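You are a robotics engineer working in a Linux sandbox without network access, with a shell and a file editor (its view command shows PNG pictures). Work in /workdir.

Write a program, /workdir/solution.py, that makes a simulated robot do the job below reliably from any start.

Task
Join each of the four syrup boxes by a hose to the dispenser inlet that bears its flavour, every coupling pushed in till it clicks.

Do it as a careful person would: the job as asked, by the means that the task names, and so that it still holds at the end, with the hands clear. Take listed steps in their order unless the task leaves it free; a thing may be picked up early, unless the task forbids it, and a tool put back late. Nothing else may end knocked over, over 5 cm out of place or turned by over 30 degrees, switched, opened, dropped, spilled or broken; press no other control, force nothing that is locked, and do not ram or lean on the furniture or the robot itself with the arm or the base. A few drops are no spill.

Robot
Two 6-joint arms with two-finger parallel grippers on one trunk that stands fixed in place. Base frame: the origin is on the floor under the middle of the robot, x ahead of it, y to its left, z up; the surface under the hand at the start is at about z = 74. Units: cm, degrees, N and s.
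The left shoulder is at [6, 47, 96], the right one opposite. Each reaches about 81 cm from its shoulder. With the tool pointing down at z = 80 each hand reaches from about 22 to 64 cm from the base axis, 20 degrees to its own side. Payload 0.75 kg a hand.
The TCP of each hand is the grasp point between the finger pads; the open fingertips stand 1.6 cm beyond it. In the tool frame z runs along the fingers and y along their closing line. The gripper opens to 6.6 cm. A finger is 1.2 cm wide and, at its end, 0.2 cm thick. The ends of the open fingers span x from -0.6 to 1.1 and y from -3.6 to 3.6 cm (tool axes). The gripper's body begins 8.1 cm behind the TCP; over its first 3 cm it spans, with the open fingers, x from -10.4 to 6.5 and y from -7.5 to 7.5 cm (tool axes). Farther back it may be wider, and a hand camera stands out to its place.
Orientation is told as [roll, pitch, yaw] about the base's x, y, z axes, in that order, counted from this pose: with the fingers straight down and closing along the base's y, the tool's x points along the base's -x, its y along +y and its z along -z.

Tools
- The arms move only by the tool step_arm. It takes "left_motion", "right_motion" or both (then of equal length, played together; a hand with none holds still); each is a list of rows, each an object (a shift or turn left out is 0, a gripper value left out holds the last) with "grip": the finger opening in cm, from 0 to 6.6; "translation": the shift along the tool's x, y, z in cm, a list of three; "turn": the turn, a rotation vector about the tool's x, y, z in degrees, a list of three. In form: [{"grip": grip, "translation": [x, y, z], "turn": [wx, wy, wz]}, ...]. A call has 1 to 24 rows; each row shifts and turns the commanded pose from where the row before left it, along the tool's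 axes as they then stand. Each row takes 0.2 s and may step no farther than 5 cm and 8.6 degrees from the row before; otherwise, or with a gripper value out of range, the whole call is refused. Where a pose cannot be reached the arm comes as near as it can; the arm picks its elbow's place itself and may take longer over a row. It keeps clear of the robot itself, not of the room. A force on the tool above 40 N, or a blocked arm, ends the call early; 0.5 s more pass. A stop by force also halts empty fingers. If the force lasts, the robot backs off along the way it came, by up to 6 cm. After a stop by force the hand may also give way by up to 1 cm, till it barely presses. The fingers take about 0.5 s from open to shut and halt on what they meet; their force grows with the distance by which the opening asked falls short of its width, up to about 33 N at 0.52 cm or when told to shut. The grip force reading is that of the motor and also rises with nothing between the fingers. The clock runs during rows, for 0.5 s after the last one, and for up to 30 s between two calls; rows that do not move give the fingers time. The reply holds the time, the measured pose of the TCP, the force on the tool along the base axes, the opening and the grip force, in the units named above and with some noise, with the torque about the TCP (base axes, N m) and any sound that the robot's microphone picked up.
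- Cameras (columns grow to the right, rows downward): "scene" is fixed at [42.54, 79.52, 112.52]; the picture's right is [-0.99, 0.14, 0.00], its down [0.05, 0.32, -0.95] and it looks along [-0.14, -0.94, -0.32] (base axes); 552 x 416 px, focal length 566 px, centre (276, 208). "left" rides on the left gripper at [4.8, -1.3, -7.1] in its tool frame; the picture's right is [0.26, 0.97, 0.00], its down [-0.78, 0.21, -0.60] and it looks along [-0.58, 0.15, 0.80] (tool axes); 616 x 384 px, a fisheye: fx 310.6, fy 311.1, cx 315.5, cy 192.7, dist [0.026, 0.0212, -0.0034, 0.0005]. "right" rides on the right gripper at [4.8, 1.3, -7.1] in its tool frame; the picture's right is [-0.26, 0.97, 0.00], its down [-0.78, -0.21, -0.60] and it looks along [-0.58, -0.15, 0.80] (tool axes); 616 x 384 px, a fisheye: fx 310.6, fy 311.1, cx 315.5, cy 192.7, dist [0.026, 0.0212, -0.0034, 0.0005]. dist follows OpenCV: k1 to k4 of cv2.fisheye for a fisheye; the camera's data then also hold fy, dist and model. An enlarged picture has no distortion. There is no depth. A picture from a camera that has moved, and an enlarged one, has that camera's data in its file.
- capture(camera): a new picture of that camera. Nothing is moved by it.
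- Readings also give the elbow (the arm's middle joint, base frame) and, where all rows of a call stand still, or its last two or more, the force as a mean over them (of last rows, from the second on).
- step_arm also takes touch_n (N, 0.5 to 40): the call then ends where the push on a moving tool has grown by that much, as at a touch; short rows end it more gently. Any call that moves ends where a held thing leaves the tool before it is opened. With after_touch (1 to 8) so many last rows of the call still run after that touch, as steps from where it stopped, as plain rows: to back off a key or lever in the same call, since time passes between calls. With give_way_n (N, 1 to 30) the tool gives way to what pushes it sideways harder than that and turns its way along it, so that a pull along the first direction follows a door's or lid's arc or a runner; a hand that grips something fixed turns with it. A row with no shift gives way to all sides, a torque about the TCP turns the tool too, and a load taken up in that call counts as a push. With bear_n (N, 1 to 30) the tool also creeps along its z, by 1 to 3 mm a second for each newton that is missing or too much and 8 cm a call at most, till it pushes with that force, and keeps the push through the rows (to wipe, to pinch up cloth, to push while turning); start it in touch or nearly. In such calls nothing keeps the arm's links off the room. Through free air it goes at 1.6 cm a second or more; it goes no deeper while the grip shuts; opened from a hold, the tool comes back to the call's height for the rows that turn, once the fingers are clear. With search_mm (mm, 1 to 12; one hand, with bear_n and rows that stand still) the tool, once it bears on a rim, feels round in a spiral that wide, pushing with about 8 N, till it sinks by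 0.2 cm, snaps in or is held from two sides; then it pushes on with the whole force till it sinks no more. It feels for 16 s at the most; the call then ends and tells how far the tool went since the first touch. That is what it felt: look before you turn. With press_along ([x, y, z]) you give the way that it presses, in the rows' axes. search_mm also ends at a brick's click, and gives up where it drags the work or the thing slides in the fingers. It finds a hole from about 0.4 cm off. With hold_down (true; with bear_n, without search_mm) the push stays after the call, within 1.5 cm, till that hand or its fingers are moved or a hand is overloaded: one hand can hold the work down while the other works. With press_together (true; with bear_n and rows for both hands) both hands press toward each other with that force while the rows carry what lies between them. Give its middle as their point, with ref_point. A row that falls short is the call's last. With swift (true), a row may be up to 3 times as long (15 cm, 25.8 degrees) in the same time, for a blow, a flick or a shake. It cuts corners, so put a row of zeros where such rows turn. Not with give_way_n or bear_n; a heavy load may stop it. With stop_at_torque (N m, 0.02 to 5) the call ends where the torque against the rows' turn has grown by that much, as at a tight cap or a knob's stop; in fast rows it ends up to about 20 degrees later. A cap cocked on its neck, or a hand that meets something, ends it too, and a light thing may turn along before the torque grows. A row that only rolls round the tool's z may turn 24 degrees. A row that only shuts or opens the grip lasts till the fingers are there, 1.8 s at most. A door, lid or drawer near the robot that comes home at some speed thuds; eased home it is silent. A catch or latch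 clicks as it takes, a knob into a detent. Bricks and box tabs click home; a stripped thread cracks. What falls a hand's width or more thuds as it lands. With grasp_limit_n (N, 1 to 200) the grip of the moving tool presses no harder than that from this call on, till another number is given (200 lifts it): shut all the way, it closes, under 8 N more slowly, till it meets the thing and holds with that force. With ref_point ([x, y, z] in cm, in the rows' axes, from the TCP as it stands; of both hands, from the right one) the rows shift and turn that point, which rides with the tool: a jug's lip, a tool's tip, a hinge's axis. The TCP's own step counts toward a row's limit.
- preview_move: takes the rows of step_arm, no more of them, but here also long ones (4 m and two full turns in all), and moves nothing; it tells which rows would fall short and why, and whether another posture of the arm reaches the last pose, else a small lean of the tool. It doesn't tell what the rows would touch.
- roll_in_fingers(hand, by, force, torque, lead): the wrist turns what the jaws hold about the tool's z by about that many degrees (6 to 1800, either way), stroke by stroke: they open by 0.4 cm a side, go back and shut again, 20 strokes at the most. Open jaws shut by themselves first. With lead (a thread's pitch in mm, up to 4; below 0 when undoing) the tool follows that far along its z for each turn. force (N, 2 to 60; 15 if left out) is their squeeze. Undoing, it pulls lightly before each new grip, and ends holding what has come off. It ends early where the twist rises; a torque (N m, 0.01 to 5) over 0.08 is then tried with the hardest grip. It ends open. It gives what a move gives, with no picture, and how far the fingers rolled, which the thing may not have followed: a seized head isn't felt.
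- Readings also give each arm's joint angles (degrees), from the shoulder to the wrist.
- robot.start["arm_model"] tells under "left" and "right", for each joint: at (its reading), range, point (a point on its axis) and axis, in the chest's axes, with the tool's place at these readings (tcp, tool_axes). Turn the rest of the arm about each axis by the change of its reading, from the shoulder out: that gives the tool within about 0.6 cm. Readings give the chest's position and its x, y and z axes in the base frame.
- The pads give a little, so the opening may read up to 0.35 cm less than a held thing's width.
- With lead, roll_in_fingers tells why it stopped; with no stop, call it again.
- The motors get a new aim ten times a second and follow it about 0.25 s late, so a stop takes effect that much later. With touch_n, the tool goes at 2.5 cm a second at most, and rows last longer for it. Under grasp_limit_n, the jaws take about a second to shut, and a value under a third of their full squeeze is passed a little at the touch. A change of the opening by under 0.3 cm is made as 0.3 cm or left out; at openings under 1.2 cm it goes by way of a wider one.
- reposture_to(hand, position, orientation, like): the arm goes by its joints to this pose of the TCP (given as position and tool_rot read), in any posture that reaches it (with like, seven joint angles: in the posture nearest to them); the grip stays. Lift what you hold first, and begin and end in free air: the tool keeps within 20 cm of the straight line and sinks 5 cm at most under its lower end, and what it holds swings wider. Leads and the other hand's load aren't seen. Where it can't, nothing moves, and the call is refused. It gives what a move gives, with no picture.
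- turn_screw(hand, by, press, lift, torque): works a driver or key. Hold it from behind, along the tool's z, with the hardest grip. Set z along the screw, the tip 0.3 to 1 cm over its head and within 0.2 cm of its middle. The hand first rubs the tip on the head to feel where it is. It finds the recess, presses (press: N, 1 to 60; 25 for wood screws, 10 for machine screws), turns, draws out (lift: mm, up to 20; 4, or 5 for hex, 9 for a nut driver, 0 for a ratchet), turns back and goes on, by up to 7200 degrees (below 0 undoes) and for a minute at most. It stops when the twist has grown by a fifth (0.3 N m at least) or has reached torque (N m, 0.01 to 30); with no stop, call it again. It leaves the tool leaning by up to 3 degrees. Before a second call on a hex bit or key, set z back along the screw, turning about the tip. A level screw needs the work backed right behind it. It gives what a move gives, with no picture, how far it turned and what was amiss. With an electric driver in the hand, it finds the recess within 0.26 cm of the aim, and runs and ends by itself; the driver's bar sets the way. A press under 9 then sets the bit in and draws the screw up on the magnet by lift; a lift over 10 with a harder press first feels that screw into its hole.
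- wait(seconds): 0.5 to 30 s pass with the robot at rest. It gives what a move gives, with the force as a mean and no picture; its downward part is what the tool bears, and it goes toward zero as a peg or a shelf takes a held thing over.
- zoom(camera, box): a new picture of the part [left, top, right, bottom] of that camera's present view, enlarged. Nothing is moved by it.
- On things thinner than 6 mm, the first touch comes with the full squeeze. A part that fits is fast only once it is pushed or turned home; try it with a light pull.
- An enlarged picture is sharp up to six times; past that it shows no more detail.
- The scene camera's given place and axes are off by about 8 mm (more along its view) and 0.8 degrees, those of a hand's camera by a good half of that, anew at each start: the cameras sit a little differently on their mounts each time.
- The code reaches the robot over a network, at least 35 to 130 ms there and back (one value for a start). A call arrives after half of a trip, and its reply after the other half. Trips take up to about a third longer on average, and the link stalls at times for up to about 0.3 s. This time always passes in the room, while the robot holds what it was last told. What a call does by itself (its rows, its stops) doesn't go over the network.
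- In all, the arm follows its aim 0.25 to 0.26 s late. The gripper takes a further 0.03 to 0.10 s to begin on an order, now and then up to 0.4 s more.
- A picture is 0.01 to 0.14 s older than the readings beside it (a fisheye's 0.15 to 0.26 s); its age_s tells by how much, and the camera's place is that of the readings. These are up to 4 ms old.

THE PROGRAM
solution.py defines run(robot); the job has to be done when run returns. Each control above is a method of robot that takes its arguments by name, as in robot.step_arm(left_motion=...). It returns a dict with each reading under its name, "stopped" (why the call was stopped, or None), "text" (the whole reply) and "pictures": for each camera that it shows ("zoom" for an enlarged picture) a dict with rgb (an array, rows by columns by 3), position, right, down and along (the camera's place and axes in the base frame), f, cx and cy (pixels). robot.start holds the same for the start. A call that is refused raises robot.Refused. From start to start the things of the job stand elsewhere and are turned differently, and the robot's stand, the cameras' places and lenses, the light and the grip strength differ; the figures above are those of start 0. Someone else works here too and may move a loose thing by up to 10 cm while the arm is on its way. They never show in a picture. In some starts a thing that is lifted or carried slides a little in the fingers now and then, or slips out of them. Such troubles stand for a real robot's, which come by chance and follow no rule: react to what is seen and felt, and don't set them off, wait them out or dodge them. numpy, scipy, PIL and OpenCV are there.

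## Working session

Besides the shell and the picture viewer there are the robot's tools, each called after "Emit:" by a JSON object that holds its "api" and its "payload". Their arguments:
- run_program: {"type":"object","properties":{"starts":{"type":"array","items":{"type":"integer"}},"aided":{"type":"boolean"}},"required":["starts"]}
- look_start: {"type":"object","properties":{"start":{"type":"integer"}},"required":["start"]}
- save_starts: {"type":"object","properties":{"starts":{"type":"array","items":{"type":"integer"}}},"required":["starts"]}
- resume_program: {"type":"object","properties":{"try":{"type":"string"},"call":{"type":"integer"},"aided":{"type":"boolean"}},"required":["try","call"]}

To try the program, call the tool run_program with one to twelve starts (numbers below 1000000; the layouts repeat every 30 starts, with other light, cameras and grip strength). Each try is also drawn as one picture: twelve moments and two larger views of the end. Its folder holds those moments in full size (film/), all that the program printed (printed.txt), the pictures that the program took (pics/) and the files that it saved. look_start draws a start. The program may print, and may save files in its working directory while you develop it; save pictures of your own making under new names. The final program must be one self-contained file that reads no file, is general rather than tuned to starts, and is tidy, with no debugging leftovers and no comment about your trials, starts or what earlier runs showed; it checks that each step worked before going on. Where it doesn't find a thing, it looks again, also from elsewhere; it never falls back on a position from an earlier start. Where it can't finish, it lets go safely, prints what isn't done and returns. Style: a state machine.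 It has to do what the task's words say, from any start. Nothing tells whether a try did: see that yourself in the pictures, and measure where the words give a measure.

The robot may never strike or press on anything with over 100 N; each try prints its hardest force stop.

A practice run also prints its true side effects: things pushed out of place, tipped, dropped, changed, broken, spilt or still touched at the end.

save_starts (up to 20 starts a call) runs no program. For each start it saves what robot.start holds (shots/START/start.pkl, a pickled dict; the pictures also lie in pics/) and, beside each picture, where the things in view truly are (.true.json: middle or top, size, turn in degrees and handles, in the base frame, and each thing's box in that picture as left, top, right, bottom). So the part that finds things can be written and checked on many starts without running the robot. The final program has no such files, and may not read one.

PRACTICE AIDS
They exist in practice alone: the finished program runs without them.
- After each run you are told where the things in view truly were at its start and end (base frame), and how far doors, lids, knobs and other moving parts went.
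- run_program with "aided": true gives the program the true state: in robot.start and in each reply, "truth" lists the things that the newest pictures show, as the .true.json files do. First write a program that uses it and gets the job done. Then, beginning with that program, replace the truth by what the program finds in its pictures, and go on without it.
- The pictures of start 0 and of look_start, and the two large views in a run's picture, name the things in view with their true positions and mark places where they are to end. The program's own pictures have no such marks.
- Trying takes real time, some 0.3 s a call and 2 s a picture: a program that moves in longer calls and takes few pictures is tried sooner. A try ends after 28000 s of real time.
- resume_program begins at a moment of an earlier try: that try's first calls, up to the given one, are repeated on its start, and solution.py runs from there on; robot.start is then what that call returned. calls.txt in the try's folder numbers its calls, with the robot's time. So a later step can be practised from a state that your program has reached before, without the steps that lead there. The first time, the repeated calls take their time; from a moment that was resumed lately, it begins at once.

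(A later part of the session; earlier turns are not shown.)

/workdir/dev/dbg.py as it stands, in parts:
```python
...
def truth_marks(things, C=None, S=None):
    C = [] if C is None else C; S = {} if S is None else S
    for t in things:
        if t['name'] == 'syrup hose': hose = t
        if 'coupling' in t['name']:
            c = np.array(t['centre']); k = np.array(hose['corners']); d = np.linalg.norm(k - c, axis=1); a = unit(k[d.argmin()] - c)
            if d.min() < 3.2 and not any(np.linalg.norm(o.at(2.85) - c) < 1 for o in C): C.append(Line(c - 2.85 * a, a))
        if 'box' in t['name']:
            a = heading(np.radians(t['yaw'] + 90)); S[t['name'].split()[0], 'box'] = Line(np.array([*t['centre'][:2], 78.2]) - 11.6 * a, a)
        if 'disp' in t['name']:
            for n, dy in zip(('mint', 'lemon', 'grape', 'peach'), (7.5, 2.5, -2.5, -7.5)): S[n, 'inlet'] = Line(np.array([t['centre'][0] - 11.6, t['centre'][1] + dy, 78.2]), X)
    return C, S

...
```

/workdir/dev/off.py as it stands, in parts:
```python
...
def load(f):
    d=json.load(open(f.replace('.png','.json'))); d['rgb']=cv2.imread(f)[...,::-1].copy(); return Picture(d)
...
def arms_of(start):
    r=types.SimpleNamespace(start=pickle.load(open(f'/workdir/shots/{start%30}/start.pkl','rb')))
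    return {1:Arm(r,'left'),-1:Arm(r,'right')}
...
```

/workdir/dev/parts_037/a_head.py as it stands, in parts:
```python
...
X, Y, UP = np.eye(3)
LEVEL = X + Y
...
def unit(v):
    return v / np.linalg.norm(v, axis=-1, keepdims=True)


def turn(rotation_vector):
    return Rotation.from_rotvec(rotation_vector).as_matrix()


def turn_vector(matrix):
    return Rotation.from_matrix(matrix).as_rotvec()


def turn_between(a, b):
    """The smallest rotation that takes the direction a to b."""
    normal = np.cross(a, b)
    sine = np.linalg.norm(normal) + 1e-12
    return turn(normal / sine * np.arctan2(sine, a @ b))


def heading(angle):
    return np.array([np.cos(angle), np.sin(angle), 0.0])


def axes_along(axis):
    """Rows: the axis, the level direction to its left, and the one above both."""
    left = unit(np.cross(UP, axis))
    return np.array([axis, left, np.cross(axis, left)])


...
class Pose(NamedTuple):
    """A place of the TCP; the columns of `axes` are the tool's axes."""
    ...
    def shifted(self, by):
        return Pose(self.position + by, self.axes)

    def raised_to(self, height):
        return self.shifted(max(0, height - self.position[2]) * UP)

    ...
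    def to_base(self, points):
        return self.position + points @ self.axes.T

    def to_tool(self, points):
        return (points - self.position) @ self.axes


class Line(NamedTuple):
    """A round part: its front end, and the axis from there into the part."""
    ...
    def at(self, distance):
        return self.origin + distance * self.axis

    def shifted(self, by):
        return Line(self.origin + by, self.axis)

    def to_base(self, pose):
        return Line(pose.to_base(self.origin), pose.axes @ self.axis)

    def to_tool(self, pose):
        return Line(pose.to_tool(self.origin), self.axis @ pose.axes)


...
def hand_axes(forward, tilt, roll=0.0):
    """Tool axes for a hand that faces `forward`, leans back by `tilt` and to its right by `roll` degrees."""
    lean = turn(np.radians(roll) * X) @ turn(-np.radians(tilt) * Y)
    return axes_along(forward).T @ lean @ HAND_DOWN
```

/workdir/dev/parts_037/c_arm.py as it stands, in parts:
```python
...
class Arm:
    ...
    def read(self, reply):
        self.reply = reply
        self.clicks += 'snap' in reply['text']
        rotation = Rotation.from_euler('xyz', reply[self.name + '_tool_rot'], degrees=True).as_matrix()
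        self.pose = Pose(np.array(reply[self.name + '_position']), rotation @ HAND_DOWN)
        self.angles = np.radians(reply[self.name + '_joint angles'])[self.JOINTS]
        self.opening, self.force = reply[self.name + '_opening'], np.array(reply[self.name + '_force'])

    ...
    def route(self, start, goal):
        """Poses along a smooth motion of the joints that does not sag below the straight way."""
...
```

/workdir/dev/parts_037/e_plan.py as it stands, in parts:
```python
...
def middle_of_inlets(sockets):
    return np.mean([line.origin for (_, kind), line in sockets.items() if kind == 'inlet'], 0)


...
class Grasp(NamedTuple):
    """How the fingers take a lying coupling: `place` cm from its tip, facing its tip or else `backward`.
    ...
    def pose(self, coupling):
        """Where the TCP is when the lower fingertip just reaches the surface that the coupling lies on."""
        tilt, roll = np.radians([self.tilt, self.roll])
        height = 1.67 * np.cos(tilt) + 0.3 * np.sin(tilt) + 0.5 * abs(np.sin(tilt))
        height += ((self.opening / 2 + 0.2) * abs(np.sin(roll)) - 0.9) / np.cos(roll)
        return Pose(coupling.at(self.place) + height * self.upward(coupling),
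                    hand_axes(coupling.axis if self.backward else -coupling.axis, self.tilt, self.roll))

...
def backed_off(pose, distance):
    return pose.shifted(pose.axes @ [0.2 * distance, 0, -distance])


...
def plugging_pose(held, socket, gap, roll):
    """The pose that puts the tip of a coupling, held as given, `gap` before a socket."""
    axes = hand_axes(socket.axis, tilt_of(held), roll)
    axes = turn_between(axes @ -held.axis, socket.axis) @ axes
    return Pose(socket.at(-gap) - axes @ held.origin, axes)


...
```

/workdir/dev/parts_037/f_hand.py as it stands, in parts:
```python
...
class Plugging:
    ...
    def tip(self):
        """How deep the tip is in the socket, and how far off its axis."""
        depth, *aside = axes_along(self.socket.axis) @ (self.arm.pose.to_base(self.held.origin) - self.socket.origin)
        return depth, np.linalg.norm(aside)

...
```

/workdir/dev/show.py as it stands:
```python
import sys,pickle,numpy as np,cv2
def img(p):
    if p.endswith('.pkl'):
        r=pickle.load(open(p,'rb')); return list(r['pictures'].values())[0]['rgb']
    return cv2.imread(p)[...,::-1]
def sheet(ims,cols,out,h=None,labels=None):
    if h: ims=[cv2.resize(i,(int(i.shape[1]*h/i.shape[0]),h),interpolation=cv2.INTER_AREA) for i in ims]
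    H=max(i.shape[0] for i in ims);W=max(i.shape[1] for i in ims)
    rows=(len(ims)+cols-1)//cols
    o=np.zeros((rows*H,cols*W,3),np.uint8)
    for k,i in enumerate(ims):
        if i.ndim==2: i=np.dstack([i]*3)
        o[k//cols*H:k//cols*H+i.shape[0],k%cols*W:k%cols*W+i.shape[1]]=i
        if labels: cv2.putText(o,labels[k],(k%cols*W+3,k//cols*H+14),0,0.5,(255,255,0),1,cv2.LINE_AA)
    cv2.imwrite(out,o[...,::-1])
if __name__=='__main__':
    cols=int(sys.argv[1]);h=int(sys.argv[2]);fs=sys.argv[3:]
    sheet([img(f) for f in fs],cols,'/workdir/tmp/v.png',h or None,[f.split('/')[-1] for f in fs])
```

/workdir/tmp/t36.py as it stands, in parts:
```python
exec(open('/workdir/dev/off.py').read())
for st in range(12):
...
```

View /workdir/tmp/v.png

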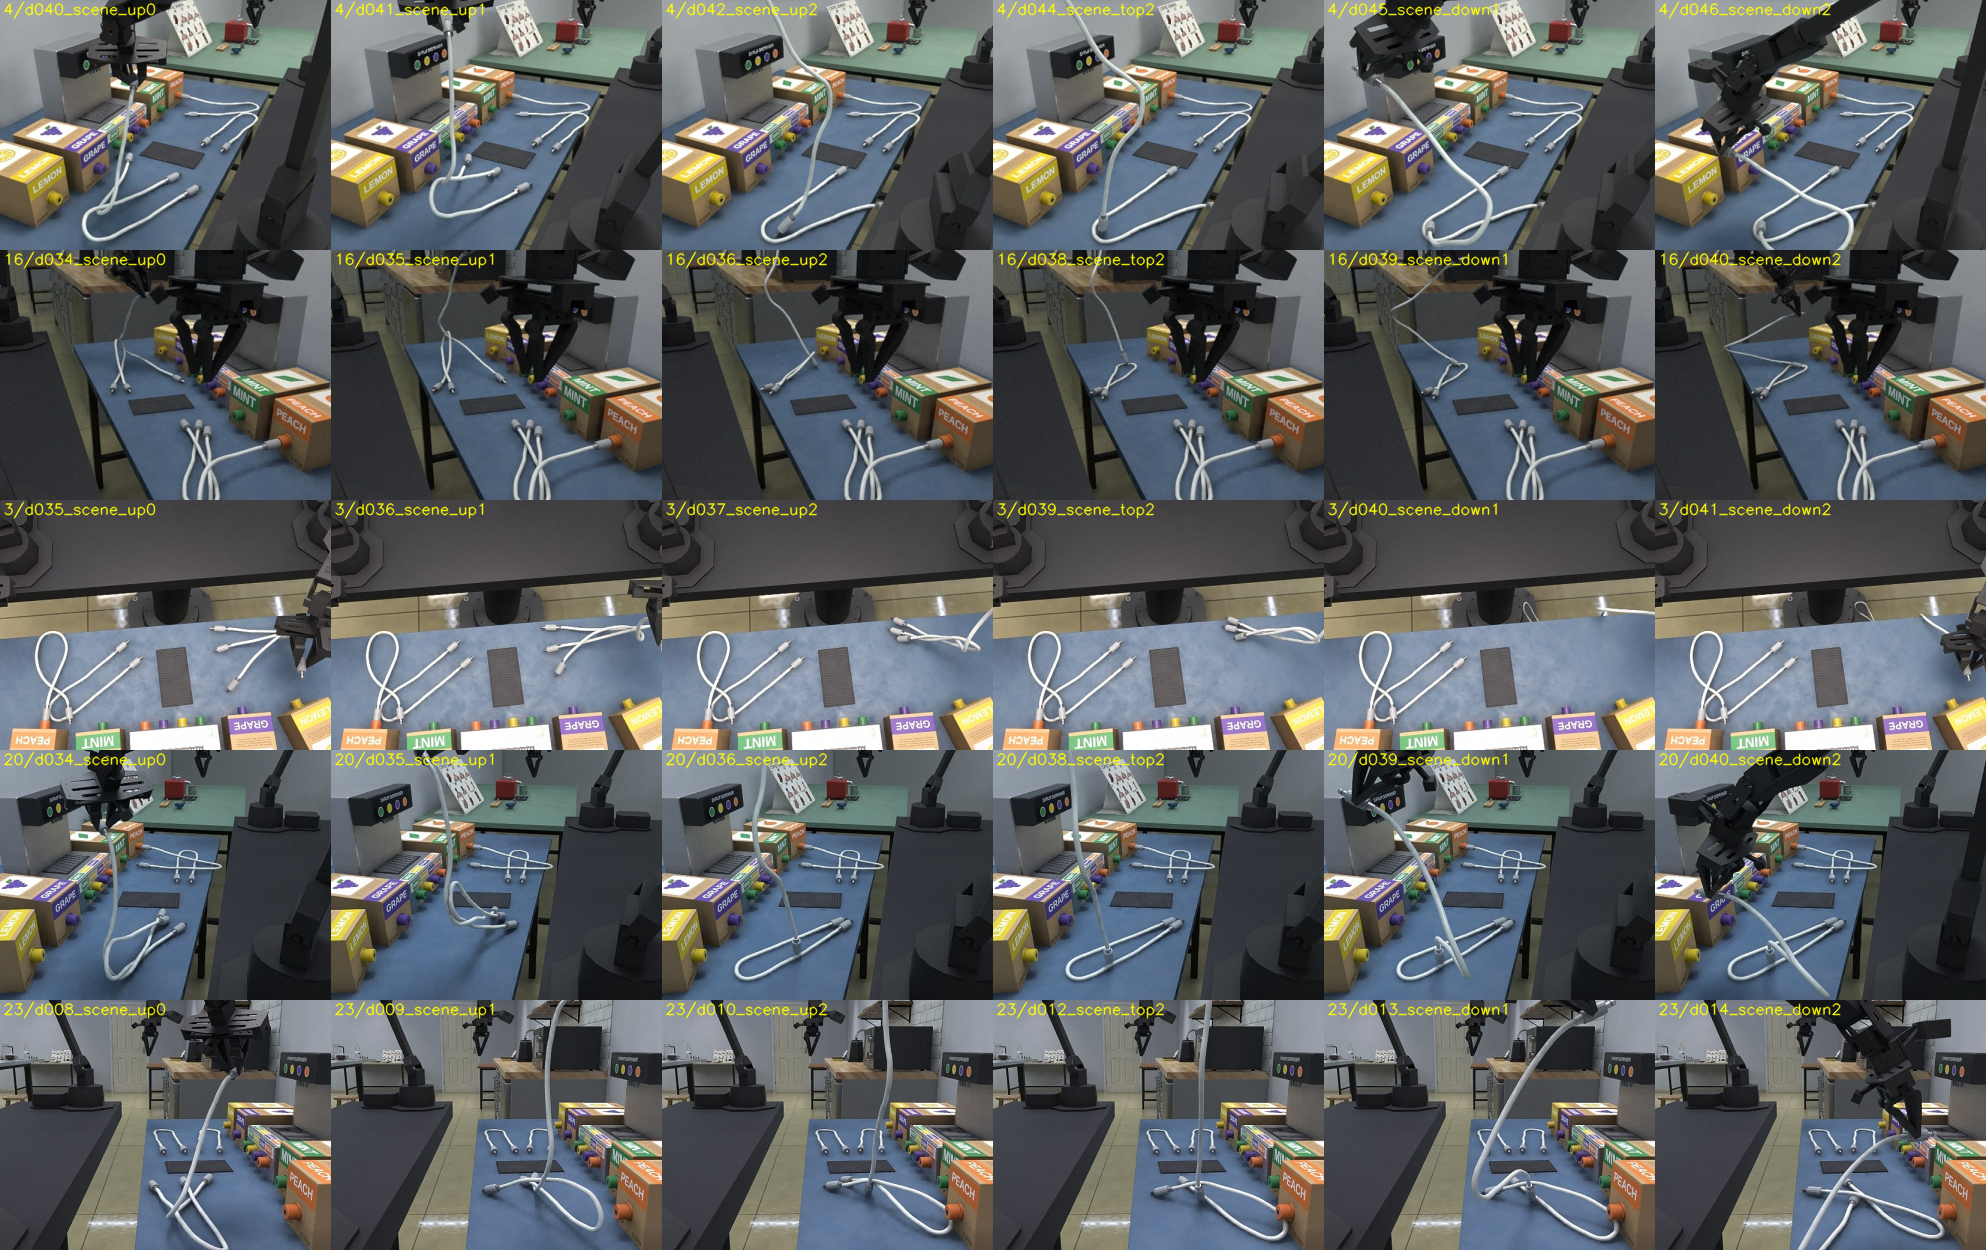

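```bash
cd /workdir && ls runs/038_start12 | grep -v "^d[0-9]" | head -20; sed -n 20,50p runs/038_start12/calls.txt | cut -c1-260; grep -E "scene|plan|lying|held|survey|PLUG" runs/038_start12/log.txt | cut -c1-260 | sed -n 25,60p; ls runs/038_start12/pics | head -8
```

```text
calls.txt
film
film.png
l042.pkl
log.txt
pics
printed.txt
s003.pkl
s030.pkl
s060.pkl
s062.pkl
solution.py
20 20.8 s capture
21 22.2 s step_arm
22 22.2 s capture
23 23.8 s step_arm
24 23.9 s capture
25 26.9 s step_arm
26 27.0 s capture
27 28.4 s step_arm
28 28.4 s capture
29 29.8 s step_arm
30 29.9 s capture
31 31.3 s step_arm
32 31.3 s capture
33 32.9 s step_arm
34 33.0 s capture
35 39.6 s step_arm
36 40.4 s step_arm
37 40.4 s capture
38 43.7 s step_arm
39 43.7 s capture
40 43.8 s zoom
41 47.7 s step_arm
42 47.8 s capture
43 47.8 s zoom
44 49.1 s step_arm
45 50.1 s step_arm
46 51.0 s step_arm
47 52.0 s step_arm
48 53.0 s step_arm
49 54.0 s step_arm
50 54.9 s step_arm
  scene up2 [ 44.99  31.02 129.19] [[[32.4, 8.7, 74.9], [38.7, 9.7, 74.9]], [[41.6, 25.7, 76.0], [45.9, 30.0, 128.1]], [[31.8, -14.3, 74.9], [37.1, -13.4, 74.9]], [[50.9, -17.6, 74.9], [54.1, -33.8, 78.2]]] #37
  scene top [ 42.36  39.38 129.88] [[[32.4, 8.7, 74.9], [38.7, 9.7, 74.9]], [[35.4, 30.5, 76.8], [43.4, 38.8, 129.8]], [[31.8, -14.3, 74.9], [37.1, -13.4, 74.9]], [[50.9, -17.6, 74.9], [54.1, -33.8, 78.2]]] #38
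  scene top2 [ 42.35  39.37 129.84] [[[32.4, 8.7, 74.9], [38.7, 9.7, 74.9]], [[35.4, 30.3, 76.8], [43.4, 38.8, 129.7]], [[31.8, -14.3, 74.9], [37.1, -13.4, 74.9]], [[50.9, -17.6, 74.9], [54.1, -33.8, 78.2]]] #39
  scene down1 [ 44.13  38.93 110.25] [[[32.4, 8.7, 74.9], [38.7, 9.7, 74.9]], [[35.4, 30.3, 76.8], [45.0, 38.2, 109.5]], [[31.8, -14.3, 74.9], [37.1, -13.4, 74.9]], [[50.9, -17.6, 74.9], [54.1, -33.8, 78.2]]] #40
  scene down2 [46.36 33.95 93.44] [[[32.4, 8.7, 74.9], [38.7, 9.7, 74.9]], [[35.4, 30.3, 76.8], [46.8, 33.1, 92.3]], [[31.8, -14.3, 74.9], [37.1, -13.4, 74.9]], [[50.9, -17.6, 74.9], [54.1, -33.8, 78.2]]] #41
  held L([-2.34  0.01  2.67] [ 0.93  0.   -0.37]) 0.81 #44
  held L([-2.32  0.07  2.69] [ 0.93  0.   -0.37]) 0.77 #46
  held L([-2.34  0.02  2.69] [ 0.93  0.   -0.37]) 0.91 #48
  held L([-2.34  0.06  2.73] [ 0.93  0.   -0.37]) 0.82 #51
  held L([-2.34  0.04  2.7 ] [ 0.93  0.   -0.37]) 0.83 #54
  held L([-2.31  0.05  2.67] [ 0.93  0.   -0.37]) 0.84 #56
  held L([-2.33  0.03  2.68] [ 0.93  0.01 -0.37]) 0.70 #58
PLUGGED ('lemon', 'box') #59
  survey s060 #60
  survey s062 #62
000_left.json
000_left.png
000_right.json
000_right.png
000_scene.json
000_scene.png
004_left.json
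004_left.png
```

```bash
cd /workdir && cat dev/off.py | head -60; sed -n 1,263p dev/parts/b_vision.py
```

```text
import glob,json,os,sys,pickle,types,time
exec(''.join(open(f).read() for f in sorted(glob.glob('/workdir/dev/parts/*.py'))))
_d=open('/workdir/dev/dbg.py').read()
exec(_d.split('_locate, _refine')[0]); exec('def truth_marks'+_d.split('def truth_marks')[1].split('_truths = []')[0])
note=lambda *a: print(*[fmt(x) for x in a])
def keep(what,*a):
    if what=='ends': _kept['ends']=a[1]
sys.path.insert(0,'/workdir/dev')
from show import sheet
def load(f):
    d=json.load(open(f.replace('.png','.json'))); d['rgb']=cv2.imread(f)[...,::-1].copy(); return Picture(d)
def views_of(f, h):
    out=[]
    for v in pickle.load(open(f,'rb'))[h]:
        p=Picture(v['data']); pose=Pose(*v['pose']); p.eye-=pose.axes@v['error']; p.leave_out(Fingers(v['opening']),pose); out.append(p)
    return out
def survey_of(f):
    d=pickle.load(open(f,'rb')); P=[]
    for st in d['pictures']:
        p=Picture.__new__(Picture); p.__dict__.update(st); p.rgb=cv2.imdecode(st['rgb'],1); p.clear=np.unpackbits(st['clear'])[:p.rgb[...,0].size].reshape(p.rgb.shape[:2]).astype(bool)
        p.log=np.log(cv2.GaussianBlur(p.rgb.astype('f4'), (0, 0), 0.8) + 15); P.append(p)
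    known={k:Line(*v) for k,v in d['known'].items()} or find_sockets(socket_map(P))
    s=Survey(d['side'],P,d.get('correction',np.eye(3)),known,[k for k in d['plugged'] if k in known]); s.d=d; return s
def arms_of(start):
    r=types.SimpleNamespace(start=pickle.load(open(f'/workdir/shots/{start%30}/start.pkl','rb')))
    return {1:Arm(r,'left'),-1:Arm(r,'right')}
def picture_of(st):
    p=Picture.__new__(Picture); p.__dict__.update(st); p.rgb=cv2.imdecode(st['rgb'],1); p.clear=np.unpackbits(st['clear'])[:p.rgb[...,0].size].reshape(p.rgb.shape[:2]).astype(bool)
    p.log=np.log(cv2.GaussianBlur(p.rgb.astype('f4'), (0, 0), 0.8) + 15); return p
# ------------------------------------------------------------------ pictures and outline fitting

class Picture:
    """An image with the model of the camera that took it."""

    def __init__(self, data):
        self.rgb = data['rgb']
        self.size = np.array(self.rgb.shape[1::-1])
        self.eye = np.array(data['position'], float)
        self.axes = np.array([data['right'], data['down'], data['along']], float)
        self.focal = np.array([data['f'], data.get('fy', data['f'])])
        self.centre = np.array([data['cx'], data['cy']])
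        self.fisheye = data['dist'] if data.get('model') == 'fisheye' else None
        self.log = np.log(cv2.GaussianBlur(self.rgb.astype('f4'), (0, 0), 0.8) + 15)
        self.clear = np.pad(np.ones(self.size[::-1] - 8, bool), 4)

    def project(self, points):
        local = (points - self.eye) @ self.axes.T
        sideways, ahead = local[..., :2], local[..., 2:]
        if self.fisheye is None:
            return self.centre + self.focal * sideways / np.maximum(ahead, 1e-3)
        radius = np.linalg.norm(sideways, axis=-1, keepdims=True) + 1e-9
        angle = np.arctan2(radius, ahead)
        bent = angle * np.polyval([*self.fisheye[::-1], 1], angle ** 2)
        return self.centre + self.focal * sideways * bent / radius

    def ray(self, pixels):
        sideways = (np.asarray(pixels) - self.centre) / self.focal
        bent = np.linalg.norm(sideways, axis=-1, keepdims=True) + 1e-9
        angle = np.arctan(bent)
        for _ in range(0 if self.fisheye is None else 6):
            angle = bent / np.polyval([*self.fisheye[::-1], 1], angle ** 2)
        return np.concatenate([sideways / bent * np.sin(angle), np.cos(angle)], -1) @ self.axes

    def point(self, pixels, height):
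        """Where the rays of these pixels come down to a height."""
        rays = self.ray(pixels)
        return self.eye + rays * (self.eye[2] - height) / np.maximum(-rays[..., 2:], 0.05)

    def shows(self, pixels):
        column, row = np.moveaxis(np.clip(pixels, 0, self.size - 1).astype(int), -1, 0)
        return self.clear[row, column]

    def leave_out(self, fingers, pose):
        """Marks the pixels that show the fingers."""
        pixels = np.indices(self.size).T + 0.5
        self.clear &= ~fingers.hide(pose.to_tool(self.eye), self.ray(pixels) @ pose.axes)

    def pixels_per_cm(self, point):
        return np.linalg.norm(self.project(point + 0.1 * self.axes[0]) - self.project(point)) * 10


def sample(image, pixels):
    """Values of an image at a two-dimensional array of places."""
    return cv2.remap(image, (pixels - 0.5).astype('f4'), None, cv2.INTER_LINEAR, borderMode=cv2.BORDER_REPLICATE)


@dataclass
class Lathe:
    """A turned shape, given by pairs (distance from its front end, radius)."""
    middle: float
    profile: list
    rims: list
    flanks: list

    def hides(self, line, eye, points):
        """Which of the points lie behind this shape as seen from the eye."""
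        steps = np.r_[0.03, np.arange(0.06, 7, 0.07)][:, None]
        local = (points[:, None] + steps * unit(eye - points)[:, None] - line.origin) @ axes_along(line.axis).T
        lengths, radii = np.array(self.profile).T
        radius = np.interp(local[..., 0], lengths + 1e-6 * np.arange(len(lengths)), radii, left=0, right=0)
        return (np.hypot(local[..., 1], local[..., 2]) < radius - 0.004).any(1)

    def outline(self, line, eye):
        """Points of the visible edges, and the edges' directions there."""
        frame = axes_along(line.axis)
        seen_from = frame @ (eye - line.origin)
        facing = np.arctan2(seen_from[2], seen_from[1])
        rows = []
        around = facing + (np.arange(40) + 0.5) * np.pi / 20
        for length, radius in self.rims:
            rows += [(length, radius * np.cos(a), radius * np.sin(a), 0, -np.sin(a), np.cos(a)) for a in around]
        for first, last, radius in self.flanks:
            half = np.arccos(min(1, radius / np.hypot(*seen_from[1:])))
            for a, length in itertools.product((facing - half, facing + half), np.arange(first, last, 0.12)):
                rows.append((length, radius * np.cos(a), radius * np.sin(a), 1, 0, 0))
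        rows = np.array(rows)
        points, tangents = line.origin + rows[:, :3] @ frame, rows[:, 3:] @ frame
        visible = ~self.hides(line, eye, points)
        return points[visible], tangents[visible]


SOCKET = Lathe(middle=1.1,
               profile=[(0, 1.15), (0.1, 1.25), (1.8, 1.25), (1.8, 1.49), (2.2, 1.49)],
               rims=[(0, 0.52), (0, 1.15), (0.1, 1.25), (1.8, 1.25), (1.8, 1.49), (2.2, 1.49)],
               flanks=[(0.2, 1.8, 1.25)])
COUPLING = Lathe(middle=3.1,
                 profile=[(0, 0.29), (0.12, 0.385), (1.48, 0.385), (1.48, 0.8), (1.58, 0.9), (4.59, 0.9), (4.69, 0.8),
                          (4.69, 0.6), (5.7, 0.53), (5.7, 0.4), (6.7, 0.4)],
                 rims=[(0.12, 0.385), (1.58, 0.9), (4.59, 0.9), (4.69, 0.8), (5.7, 0.53)],
                 flanks=[(1.64, 2.05, 0.9), (2.2, 4.1, 0.92), (4.2, 4.59, 0.9)])
SOCKET_LENGTH = 2.2
STEM_LENGTH = 1.48
COUPLING_LENGTH = 5.7


class Fingers:
    """The two fingers as the hand's camera sees them, in the tool's axes."""
    # One finger, shut: its knuckle, down its rear edge, across its tip and up its front edge.
    CORNERS = np.array([(1.8, 6, -2.7), (1.8, 2.05, -2.7), (1.45, 1.53, -1.47), (0.8, 0.18, 1.66),
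                        (0.63, 0.02, 1.67), (-0.19, 0.02, 1.67), (-1.25, 0.31, -1.44)])
    middle = 0.0

    def __init__(self, opening):
        self.corners = {side: (self.CORNERS + opening / 2 * Y) * [1, side, 1] for side in (1, -1)}

    def outline(self, line, eye):
        edges = [(corners[i], corners[i + 1]) for corners in self.corners.values() for i in (2, 4, 5)]
        rows = [(a + along * unit(b - a), unit(b - a)) for a, b in edges
                for along in np.arange(0.1, np.linalg.norm(b - a) - 0.05, 0.12)]
        return line.origin + np.array(rows)[:, 0], np.array(rows)[:, 1]

    def hide(self, eye, rays):
        hidden = False
        for side, corners in self.corners.items():
            normals = -side * unit(np.cross(corners[:-1] - eye, corners[1:] - eye))
            knuckle, _, rear, _, tip, front = np.moveaxis(rays @ normals.T > -0.012, -1, 0)
            hidden = hidden | (knuckle | rear) & tip & front
        return hidden


# The share of an outline that has to meet edges for a fit to count.
LEAST_SHARE = 0.5


def edge_normals(picture, points, tangents):
    pixels = picture.project(points)
    along = unit(picture.project(points + 0.01 * tangents) - pixels)
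    return pixels, np.c_[-along[:, 1], along[:, 0]]


def likely_lines(picture, shape, guess, shifts, axes, blur):
    """The shifted and turned guesses whose outlines agree best with the picture's edges, the best first."""
    middle = guess.at(shape.middle)
    sigma = blur * picture.pixels_per_cm(middle)
    smooth = cv2.GaussianBlur(picture.log, (0, 0), max(0.5, sigma / 3))
    dx, dy = (cv2.Sobel(smooth, -1, *order, scale=sigma / 8) for order in ((1, 0), (0, 1)))
    tensor = np.dstack([(dx * dx - dy * dy).sum(2), 2 * (dx * dy).sum(2), (dx * dx + dy * dy).sum(2)])
    tensor = cv2.GaussianBlur(tensor[..., :2] / (tensor[..., 2:] + 0.015) * picture.clear[..., None], (0, 0), sigma)
    tensor -= cv2.GaussianBlur(tensor, (0, 0), 3 * sigma)
    found = []
    for axis in axes:
        line = Line(middle - shape.middle * axis, axis)
        points, tangents = (part[::2] for part in shape.outline(line, picture.eye))
        nx, ny = edge_normals(picture, points, tangents)[1].T
        pixels = picture.project(points + shifts[:, None])
        scores = sample(tensor, pixels).reshape(len(shifts), -1) @ np.c_[nx * nx - ny * ny, 2 * nx * ny].ravel() / len(points)
        best = []
        for i in np.argsort(-scores)[:100]:
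            if len(best) < 3 and all(np.linalg.norm(shifts[i] - shifts[j]) > 8 * blur for j in best):
                best.append(i)
        found += [(scores[i], line.shifted(shifts[i])) for i in best]
    return [line for _, line in sorted(found, key=lambda item: -item[0])]


def nearest_edges(picture, pixels, normals, reach):
    """For each pixel the offset of the clearest edge nearby along its normal, and whether there is one."""
    offsets = np.arange(-reach - 2, reach + 2.1, 0.5)
    across = pixels[:, None] + normals[:, None] * offsets[:, None]
    along = normals[:, None, ::-1] * [2, -2]
    values = sum(sample(picture.log, across + side * along) for side in (-1, 0, 1)) / 3
    slope, offsets = np.linalg.norm(values[:, 4:] - values[:, :-4], axis=2), offsets[3:-3]
    before, here, after = slope[:, :-2], slope[:, 1:-1], slope[:, 2:]
    merit = ((here > before) & (here >= after)) * np.minimum(here, 0.3) * np.exp(-(offsets / reach) ** 2)
    best = np.arange(len(pixels)), merit.argmax(1)
    fraction = 0.25 * (after - before)[best] / np.maximum((2 * here - before - after)[best], 1e-6)
    return offsets[best[1]] + fraction, (merit[best] > 0) & (here[best] > 0.05)


def refine(picture, shape, line, fixed_axis=False, covered=None):
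    """Fits the shape's outline to the edges; returns its line and the share of the outline that met one."""
    scale = picture.pixels_per_cm(line.at(1))
    damping = np.diag([2, 2, 2] + [1e9 if fixed_axis else 50] * 2)
    share = 0.0
    for reach in np.maximum(np.array([0.14, 0.1, 0.07, 0.05, 0.035, 0.025, 0.025]) * scale, 2):
        points, tangents = shape.outline(line, picture.eye)
        usable = picture.shows(picture.project(points))
        if covered is not None:
            usable &= ~covered(points)
        if usable.sum() < 0.35 * len(points):
            return line, 0.0
        points = points[usable]
        pixels, normals = edge_normals(picture, points, tangents[usable])
        offsets, present = nearest_edges(picture, pixels, normals, reach)
        pivots = axes_along(line.axis)[1:]
        moves = [*np.eye(3), *(np.cross(pivot, points - line.origin) for pivot in pivots)]
        slopes = np.array([((picture.project(points + 1e-3 * move) - pixels) * normals).sum(1) for move in moves]) * 1e3
        change = np.zeros(5)
        for _ in range(6):
            misses = offsets - change @ slopes
            weighted = slopes * present / (1 + (misses / max(reach / 4, 0.6)) ** 2)
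            change = np.linalg.solve(weighted @ slopes.T + damping, weighted @ offsets)
        line = Line(line.origin + change[:3], turn(change[3:] @ pivots) @ line.axis)
        share = np.mean(present & (np.abs(misses) < 1))
    return line, share


def locate(picture, shape, guess, shifts, axes, blur=0.07, **options):
    """The best fit of the shape among the shifts and axes around the guess, and its share of met edges."""
    best = guess, 0.0
    for count, start in enumerate(likely_lines(picture, shape, guess, shifts, axes, blur)[:12]):
        best = max(best, refine(picture, shape, start, **options), key=lambda fit: fit[1])
        if count >= 2 and best[1] > 0.75:
            break
    # A fit that is only half good has often taken one rim for the next.
    for nudge in (0.15, -0.15, 0.3, -0.3, 0.6, -0.6, 0.15, -0.15):
        if 0.35 < best[1] < 0.75:
            best = max(best, refine(picture, shape, best[0].shifted(nudge * best[0].axis), **options), key=lambda fit: fit[1])
    return best


def shifts_in_view(picture, point, sideways, deep):
    """Shifts of a point: finely across the line of sight, coarsely along it."""
    across = np.arange(-sideways, sideways + 1e-6, 0.1)
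    return grid(np.arange(-deep, deep + 1e-6, 0.5), across, across) @ axes_along(unit(point - picture.eye))


def axes_near(axis, yaws=(0,), pitches=(0,)):
    _, left, up = axes_along(axis)
    return [turn(np.radians(yaw * up + pitch * left)) @ axis for yaw in yaws for pitch in pitches]


# ------------------------------------------------------------------ sockets

# Colours as log(red / green), log(blue / green).
FLAVOURS = {'lemon': (0.17, -1.5), 'grape': (0.3, 0.85), 'mint': (-0.9, -0.4), 'peach': (0.65, -0.8)}


def colour_likeness(picture, flavour):
    colour = np.array(FLAVOURS[flavour], 'f4')
    chroma = (picture.log[..., ::2] - picture.log[..., 1:2]) / (colour @ colour)
    return np.clip(chroma @ colour - 1.5 * np.abs(chroma @ (colour[::-1] * [1, -1])), 0, 1).astype('f4') * picture.clear


def colour_spots(picture, flavour, pixels_per_cm, least):
    """The pixels of the socket-sized spots of a flavour's colour, the clearest first."""
    likeness = colour_likeness(picture, flavour)
    inner, outer = (cv2.GaussianBlur(likeness, (0, 0), width * pixels_per_cm) for width in (0.8, 1.6))
    contrast = inner - outer
    peaks = np.argwhere((contrast > least) & (contrast == ndimage.maximum_filter(contrast, int(3 * pixels_per_cm))))
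    return [peak[::-1] + 0.5 for peak in sorted(peaks, key=lambda peak: -contrast[tuple(peak)])]


def fit_socket(picture, flavour, middle, axis, yaws, deep):
    """The socket of this flavour whose middle lies near the given one, or None."""
    level = unit(axis * LEVEL)
    line, share = locate(picture, SOCKET, Line(middle - SOCKET.middle * level, level),
                         shifts_in_view(picture, middle, 1.5, deep), axes_near(level, yaws, (-4, 4)))
    note('  fit', line, share)
    face = line.origin + 0.85 * np.array([heading(a) for a in np.arange(0, 6.2, 0.3)])[:, [2, 0, 1]] @ axes_along(line.axis)
    coloured = np.median(sample(colour_likeness(picture, flavour), picture.project(face[None]))) > 0.2
    return line if coloured and share > LEAST_SHARE else None
```

```bash
cd /workdir && cat > dev/hs.py <<'E'
"""A small hose model of my own, for comparing ways of moving the hoses. cm outside, SI inside."""
exec(open('/workdir/dev/off.py').read())
import mujoco
N = 18
PAR = dict(Lg=11., mc=20., twist=0.8, mu=0.9, muh=0.9, gap=6.4, damp=0.05)

def rest_shape(gap):
    """Nodes of the U: starts at the origin, runs along +x, turns left."""
    r = gap / 2; leg = (54 - np.pi * r) / 2; s = np.linspace(0, 54, N + 1); a = np.clip((s - leg) / r, 0, np.pi)
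    P = np.c_[np.minimum(s, leg) + r * np.sin(a) - np.maximum(0, s - leg - np.pi * r), r * (1 - np.cos(a)), 0 * s]
    return P

def hose_xml(i, p):
    rho = 0.06; EI = (p['Lg'] / 100) ** 3 * rho * 9.81; P = rest_shape(p['gap']) / 100; L = 0.54 / N; k = EI / L
    def coupling(name, at, d):
        f = lambda s: ' '.join(f'{v:.5f}' for v in at + d * s / 100)
        m = p['mc'] / 100 * rho
        return (f'<geom type="capsule" size="0.0055" fromto="{f(0.3)} {f(1.2)}" mass="{0.05 * m}" class="h"/>'
                f'<geom type="cylinder" size="0.009" fromto="{f(1.0)} {f(4.2)}" mass="{0.8 * m}" class="h"/>'
                f'<geom type="capsule" size="0.0038" fromto="{f(4.2)} {f(5.35)}" mass="{0.15 * m}" class="h"/>'
                f'<site name="{name}" pos="{f(5.7)}" xyaxes="{-d[0]} 0 0 0 {-d[0]} 0"/>')
    s = f'<body name="h{i}_0" pos="0 0 0"><freejoint/>'; ang = 0
    for j in range(N):
        d = P[j + 1] - P[j]; a = np.arctan2(d[1], d[0]); l = np.linalg.norm(d)
        if j:
            s += f'<body name="h{i}_{j}" pos="{prev:.5f} 0 0" euler="0 0 {a - ang}">'
            s += f'<joint type="ball" stiffness="{k}" damping="{k * p["damp"]}" armature="2e-6"/>'
        ang, prev = a, l
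        s += f'<geom type="capsule" size="0.004" fromto="0 0 0 {l:.5f} 0 0" mass="{rho * L}" class="h"/>'
        if j == 0: s += coupling(f'c{i}0', np.zeros(3), -X)
        if j == N - 1: s += coupling(f'c{i}1', l * X, X) + f'<site name="e{i}" pos="{l} 0 0"/>'
    return s + '</body>' * N

def quat(R):
    x, y, z, w = Rotation.from_matrix(R).as_quat(); return np.array([w, x, y, z])

class World:
    DT = 0.004
    def __init__(self, sockets, count=2, par=None):
        p = self.par = {**PAR, **(par or {})}; self.sockets, self.count = sockets, count
        d = middle_of_inlets(sockets); self.xf, self.yd = d[:2]; self.edge = self.xf - 30
        g = f'<geom type="box" pos="{(self.edge + 35) / 100} {self.yd / 100} 0.72" size="0.35 0.62 0.02" friction="{p["mu"]}" priority="1"/>'
        g += f'<geom type="box" pos="0.04 0 0.86" size="0.128 0.6 0.035"/><geom type="plane" size="2 2 1"/>'
        def block(l, a, b, w, top):
            c = l.at((a + b) / 2); return f'<geom type="box" pos="{c[0] / 100} {c[1] / 100} {(74 + top / 2) / 100}" size="{(b - a) / 200} {w / 100} {top / 200}" euler="0 0 {np.arctan2(l.axis[1], l.axis[0])}"/>'
        for (fl, kind), l in sockets.items():
            g += f'<geom type="cylinder" size="0.0125" fromto="{" ".join(str(v / 100) for v in np.r_[l.at(0.05), l.at(2.2)])}" contype="2" conaffinity="2"/>'
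            if kind == 'box': g += block(l, 2.2, 23, 5.5, 11.5)
        g += block(Line(d, X), 2.2, 23, 11.5, 8.5) + block(Line(d, X), 7, 23, 11.5, 30)
        names = [f'{i}{e}' for i in range(count) for e in (0, 1)]
        xml = f'''<mujoco><compiler angle="radian"/><option timestep="{self.DT}" integrator="implicitfast" cone="elliptic" impratio="10" tolerance="1e-6" iterations="20"/>
        <default><geom solref="0.008 1" friction="0.6"/><default class="h"><geom friction="{p['muh']}" contype="3" conaffinity="3"/></default></default>
        <worldbody>{g}{''.join(hose_xml(i, p) for i in range(count))}{''.join(f'<body name="m{n}" mocap="true"><site name="m{n}"/></body>' for n in names)}</worldbody>
        <equality>{''.join(f'<weld site1="m{n}" site2="c{n}" active="false" solref="0.008 1" solimp="0.99 0.999 0.001" torquescale="0.1"/>' for n in names)}</equality></mujoco>'''
        self.m = mujoco.MjModel.from_xml_string(xml); self.d = mujoco.MjData(self.m)
        self.bodies = [[self.m.body(f'h{i}_{j}').id for j in range(N)] for i in range(count)]
        self.plugged, self.film, self.pull = {}, None, 0

    def place(self, i, a, b, bend, tip=(0, 0), lift=0):
        """Lays hose i at rest with its couplings' middles near a and b and its bend toward `bend`."""
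        a, b = np.array(a[:2]), np.array(b[:2]); mid = (a + b) / 2; u = unit(np.r_[np.array(bend[:2]) - mid, 0])
        R = axes_along(u).T @ turn(np.radians(tip[0]) * X); centre = np.r_[mid, 74.95 + lift] + 2.85 * u
        R = R @ turn(np.radians(tip[1]) * Y)
        adr = self.m.jnt_qposadr[self.m.body(f'h{i}_0').jntadr[0]]
        self.d.qpos[adr:adr + 7] = np.r_[(centre - R @ [0, self.par['gap'] / 2, 0]) / 100, quat(R)]
        mujoco.mj_forward(self.m, self.d)

    def run(self, t):
        mujoco.mj_step(self.m, self.d, max(1, int(t / self.DT)))

    def settle(self):
        for _ in range(100):
            mujoco.mj_step(self.m, self.d); self.d.qvel *= 0.3
        self.run(0.6)

    def nodes(self, i):
        return np.vstack([self.d.xpos[self.bodies[i]], self.d.site(f'e{i}').xpos]) * 100

    def frame(self, i, e):
        s = self.d.site(f'c{i}{e}'); return Pose(s.xpos * 100, s.xmat.reshape(3, 3).copy())

    def coupling(self, i, e):
        f = self.frame(i, e); return Line(f.position, f.axes[:, 0])

    def set(self, i, e, f):
        self.d.mocap_pos[2 * i + e] = f.position / 100; self.d.mocap_quat[2 * i + e] = quat(f.axes)

    def grab(self, i, e, grasp):
        """Takes a coupling; it turns level in the fingers."""
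        f = self.frame(i, e); c = self.coupling(i, e); level = unit(c.axis * LEVEL)
        self.set(i, e, f); self.d.eq_active[2 * i + e] = 1; self.key = i, e
        line = Line(c.at(3.3) - 3.3 * level, level); self.hand = grasp.pose(line); self.held = line.to_tool(self.hand)
        self.rel = Pose(self.hand.to_tool(f.position), self.hand.axes.T @ f.axes)
        self.rel2 = Pose(self.held.origin, self.hand.axes.T @ turn_between(c.axis, level) @ f.axes)
        return self.hand

    def follow(self, poses, step=4.5):
        for goal in poses:
            a = self.hand; shift, spin = goal.position - a.position, turn_vector(a.axes.T @ goal.axes)
            t = 0.2 * (int(max(np.linalg.norm(shift) / step, np.linalg.norm(spin) / np.radians(1.8 * step))) + 1); n = int(t / 0.02)
            spins = turn(spin * (np.arange(1, n + 1) / n)[:, None])
            for k in range(n):
                h = Pose(a.position + shift * (k + 1) / n, a.axes @ spins[k])
                if self.rel2 is not None and k == min(5, n - 1): self.rel, self.rel2 = self.rel2, None
                self.set(*self.key, Pose(h.to_base(self.rel.position), h.axes @ self.rel.axes)); self.run(0.02)
            self.hand = goal
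            ne = self.d.ne
            if ne: self.pull = max(self.pull, np.linalg.norm(self.d.efc_force[:ne].reshape(-1, 6)[:, :3], axis=1).max())

    def plug(self, key, roll=0):
        s = self.sockets[key]
        self.follow([plugging_pose(self.held, s, 4.5, roll)], 3); self.run(0.3)
        self.follow([plugging_pose(self.held, s, 0.1, roll)], 2); self.run(0.5); self.plugged[key] = self.key

    def release(self):
        i, e = self.key; self.d.eq_active[2 * i + e] = 0; self.run(1.5)

    def draw(self, text='', side=0, k=3.2):
        lo, hi = (-62, 62) if not side else sorted((-22 * side, 62 * side))
        im = np.full((int(48 * k), int((hi - lo) * k), 3), (70, 100, 140), 'u1')
        px = lambda p: np.round(np.stack([(self.yd + hi - np.asarray(p)[..., 1]) * k, (self.xf + 8 - np.asarray(p)[..., 0]) * k], -1) * 8).astype('i4')
        im[int(38 * k):] = (120, 110, 80)
        for (fl, kind), l in self.sockets.items():
            cv2.line(im, px(l.origin), px(l.at(2.2)), (0, 0, 0), int(2.5 * k), 8, 3)
            cv2.line(im, px(l.at(5)), px(l.at(20)), (200, 160, 100), int(6 * k), 8, 3)
        segs = []
        for i in range(self.count):
            P = self.nodes(i); P = np.array([np.interp(np.arange(0, N + .01, .25), np.arange(N + 1), c) for c in P.T]).T
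            col = [(255, 255, 255), (255, 220, 60), (120, 255, 255), (255, 160, 255)][i]
            segs += [(a[2] + b[2], a, b, col, 0.7) for a, b in zip(P, P[1:])]
            for e in (0, 1):
                c = self.coupling(i, e); segs += [(2 * c.at(3)[2], c.at(2.3), c.at(3.9), col, 1.7), (2 * c.at(3)[2], c.at(0.3), c.at(5.7), col, 0.7)]
        for z, a, b, col, w in sorted(segs, key=lambda s: s[0]):
            f = 0.45 if z < 140 else np.clip(0.7 + (z - 148.8) / 6, 0.7, 1)
            cv2.line(im, px(a), px(b), tuple(int(c * f) for c in col), max(1, int(w * k)), cv2.LINE_AA, 3)
        cv2.putText(im, text, (3, im.shape[0] - 5), 0, 0.42, (255, 255, 0), 1)
        return im

def layout(start):
    """The sockets and the hoses (two couplings' middles and the bend) of a saved start."""
    T = {}
    for f in glob.glob(f'/workdir/shots/{start}/pics/*.true.json') + glob.glob(f'/workdir/runs/0*_start{start}/none'):
        for t in json.load(open(f))['things']: T[(t['name'], round(t['centre'][0]), round(t['centre'][1]))] = t
    things = list(T.values()); S = truth_marks([t for t in things if 'hose' not in t['name']])[1]
    if ('mint', 'inlet') not in S:
        yd = 5 * round([t for t in things if 'mat' in t['name']][0]['centre'][1] / 5); xf = 5 * round((max(l.origin[0] for l in S.values()) - 0.3) / 5) + 1.3
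        for n, dy in zip(('mint', 'lemon', 'grape', 'peach'), (7.5, 2.5, -2.5, -7.5)): S[n, 'inlet'] = Line(np.array([xf, yd + dy, 78.2]), X)
    xf, yd, _ = middle_of_inlets(S)
    for n, dy in zip(('lemon', 'grape', 'mint', 'peach'), (34, 20, -20, -34)): S.setdefault((n, 'box'), Line(np.array([xf - 1, yd + dy, 78.2]), X))
    H = {1: [], -1: []}
    for t in things:
        if t['name'] == 'syrup hose':
            K = np.array(t['corners']); K = K[np.argsort(abs(K[:, 1] - yd))]; u = unit((K[2] + K[3] - K[0] - K[1]) * LEVEL)
            H[int(np.sign(t['centre'][1] - yd))].append((K[0] - 2.85 * u, K[1] - 2.85 * u, (K[2] + K[3]) / 2))
    for side in H: H[side].sort(key=lambda h: h[0][0] + h[1][0])
    return S, H
E
cat > tmp/t51.py <<'E'
exec(open('/workdir/dev/hs.py').read())
S,H=layout(12); arms=arms_of(12); side=1; arm=arms[side]
S['lemon','box']=Line(np.array([52.3,33.2,78.2]),heading(np.radians(1)))
def trial(par,show=False):
    w=World(S,2,par)
    for i,h in enumerate(H[side]): w.place(i,*h)
    w.settle(); e=int(w.coupling(1,1).origin[0]>w.coupling(1,0).origin[0]); c=w.coupling(1,e); ims=[w.draw('start',side)]
    start=w.grab(1,e,Grasp()); l=start.shifted(2*UP); w.follow([l,l.shifted(2*c.axis+UP),backed_off(l,5).raised_to(89)],2.5); start=w.hand
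    a0=np.arctan2(-c.axis[1],-c.axis[0]); top=np.array([w.xf-12,w.yd+30*side,130]); out=[]; box=S['lemon','box'].origin
    P=[Pose(start.position+s*(top-start.position),hand_axes(heading(a0*(1-.5*s)),25+45*s)) for s in (.33,.66,1)]
    P+=[Pose(np.array([box[0]-10,box[1]+5*side,130]),hand_axes(X,70)),Pose(np.array([box[0]-8,box[1]+5*side,110]),hand_axes(X,50)),Pose(np.array([box[0]-6,box[1],93]),hand_axes(X,30))]
    for p in P:
        w.follow(arm.route(w.hand,p),2.5); w.run(0.7); out.append(np.r_[w.coupling(1,e).at(2.85),w.coupling(1,1-e).at(2.85)]); ims.append(w.draw('',side))
    w.plug(('lemon','box')); out.append(np.r_[w.coupling(1,e).at(2.85),w.coupling(1,1-e).at(2.85)]); ims.append(w.draw(str(par),side))
    print(par,'pull',w.pull); print(np.array(out)); return ims
t=time.time(); ims=trial({})+trial(dict(Lg=8))+trial(dict(Lg=14)); print(time.time()-t)
sheet(ims,8,'tmp/v.png',150)
E
python3 tmp/t51.py; grep -E "scene" runs/038_start12/log.txt | sed -n 8,10p | cut -c1-200
```

```text
{} pull 0.5291132653212963
[[ 50.2   19.32 100.85  45.16  11.25  75.  ]
 [ 47.9   23.87 114.71  44.73  10.96  75.15]
 [ 45.56  28.84 129.12  42.99  19.48  76.47]
 [ 44.03  38.09 129.12  42.19  23.08  76.46]
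 [ 45.68  38.46 108.54  41.85  24.63  74.9 ]
 [ 47.05  33.66  91.31  42.53  24.89  74.97]
 [ 49.38  33.22  77.79  43.46  25.27  74.98]]
{'Lg': 8} pull 0.5171765170682775
[[ 50.15  19.38 100.97  45.59  11.35  74.95]
 [ 47.84  23.96 114.81  44.8   11.13  74.9 ]
 [ 45.5   28.83 129.14  44.09  14.83  76.03]
 [ 43.95  38.07 129.16  43.08  20.34  76.11]
 [ 45.58  38.33 108.62  43.07  21.53  75.01]
 [ 46.96  33.33  91.47  42.2   21.3   74.94]
 [ 49.37  33.16  77.85  41.55  21.15  74.95]]
{'Lg': 14} pull 0.5430658550324027
[[ 50.27  19.25 100.72  44.87  11.35  74.9 ]
 [ 47.98  23.76 114.6   44.56  10.84  75.39]
 [ 45.66  28.83 129.08  40.97  24.4   76.73]
 [ 44.1   38.19 129.08  40.07  28.47  76.69]
 [ 45.67  38.71 108.6   39.39  30.03  75.29]
 [ 47.25  34.14  91.18  40.06  29.48  74.99]
 [ 49.58  34.21  77.72  40.76  29.76  74.96]]
5.246158123016357
  scene up0 [ 48.94  21.11 101.38] [[[32.4, 8.7, 74.9], [38.7, 9.7, 74.9]], [[47.3, 11.7, 74.9], [49.0, 20.3, 99.5]], [[31.8, -14.3, 74.9], [37.1, -13.4, 74.9]], [[50.9, -17.6, 74.9], [54.1, -33.8, 78
  scene up1 [ 47.11  26.08 115.82] [[[32.4, 8.7, 74.9], [38.7, 9.7, 74.9]], [[44.9, 14.2, 75.3], [47.6, 25.0, 114.2]], [[31.8, -14.3, 74.9], [37.1, -13.4, 74.9]], [[50.9, -17.6, 74.9], [54.1, -33.8, 7
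  scene up2 [ 44.99  31.02 129.19] [[[32.4, 8.7, 74.9], [38.7, 9.7, 74.9]], [[41.6, 25.7, 76.0], [45.9, 30.0, 128.1]], [[31.8, -14.3, 74.9], [37.1, -13.4, 74.9]], [[50.9, -17.6, 74.9], [54.1, -33.8, 7
```

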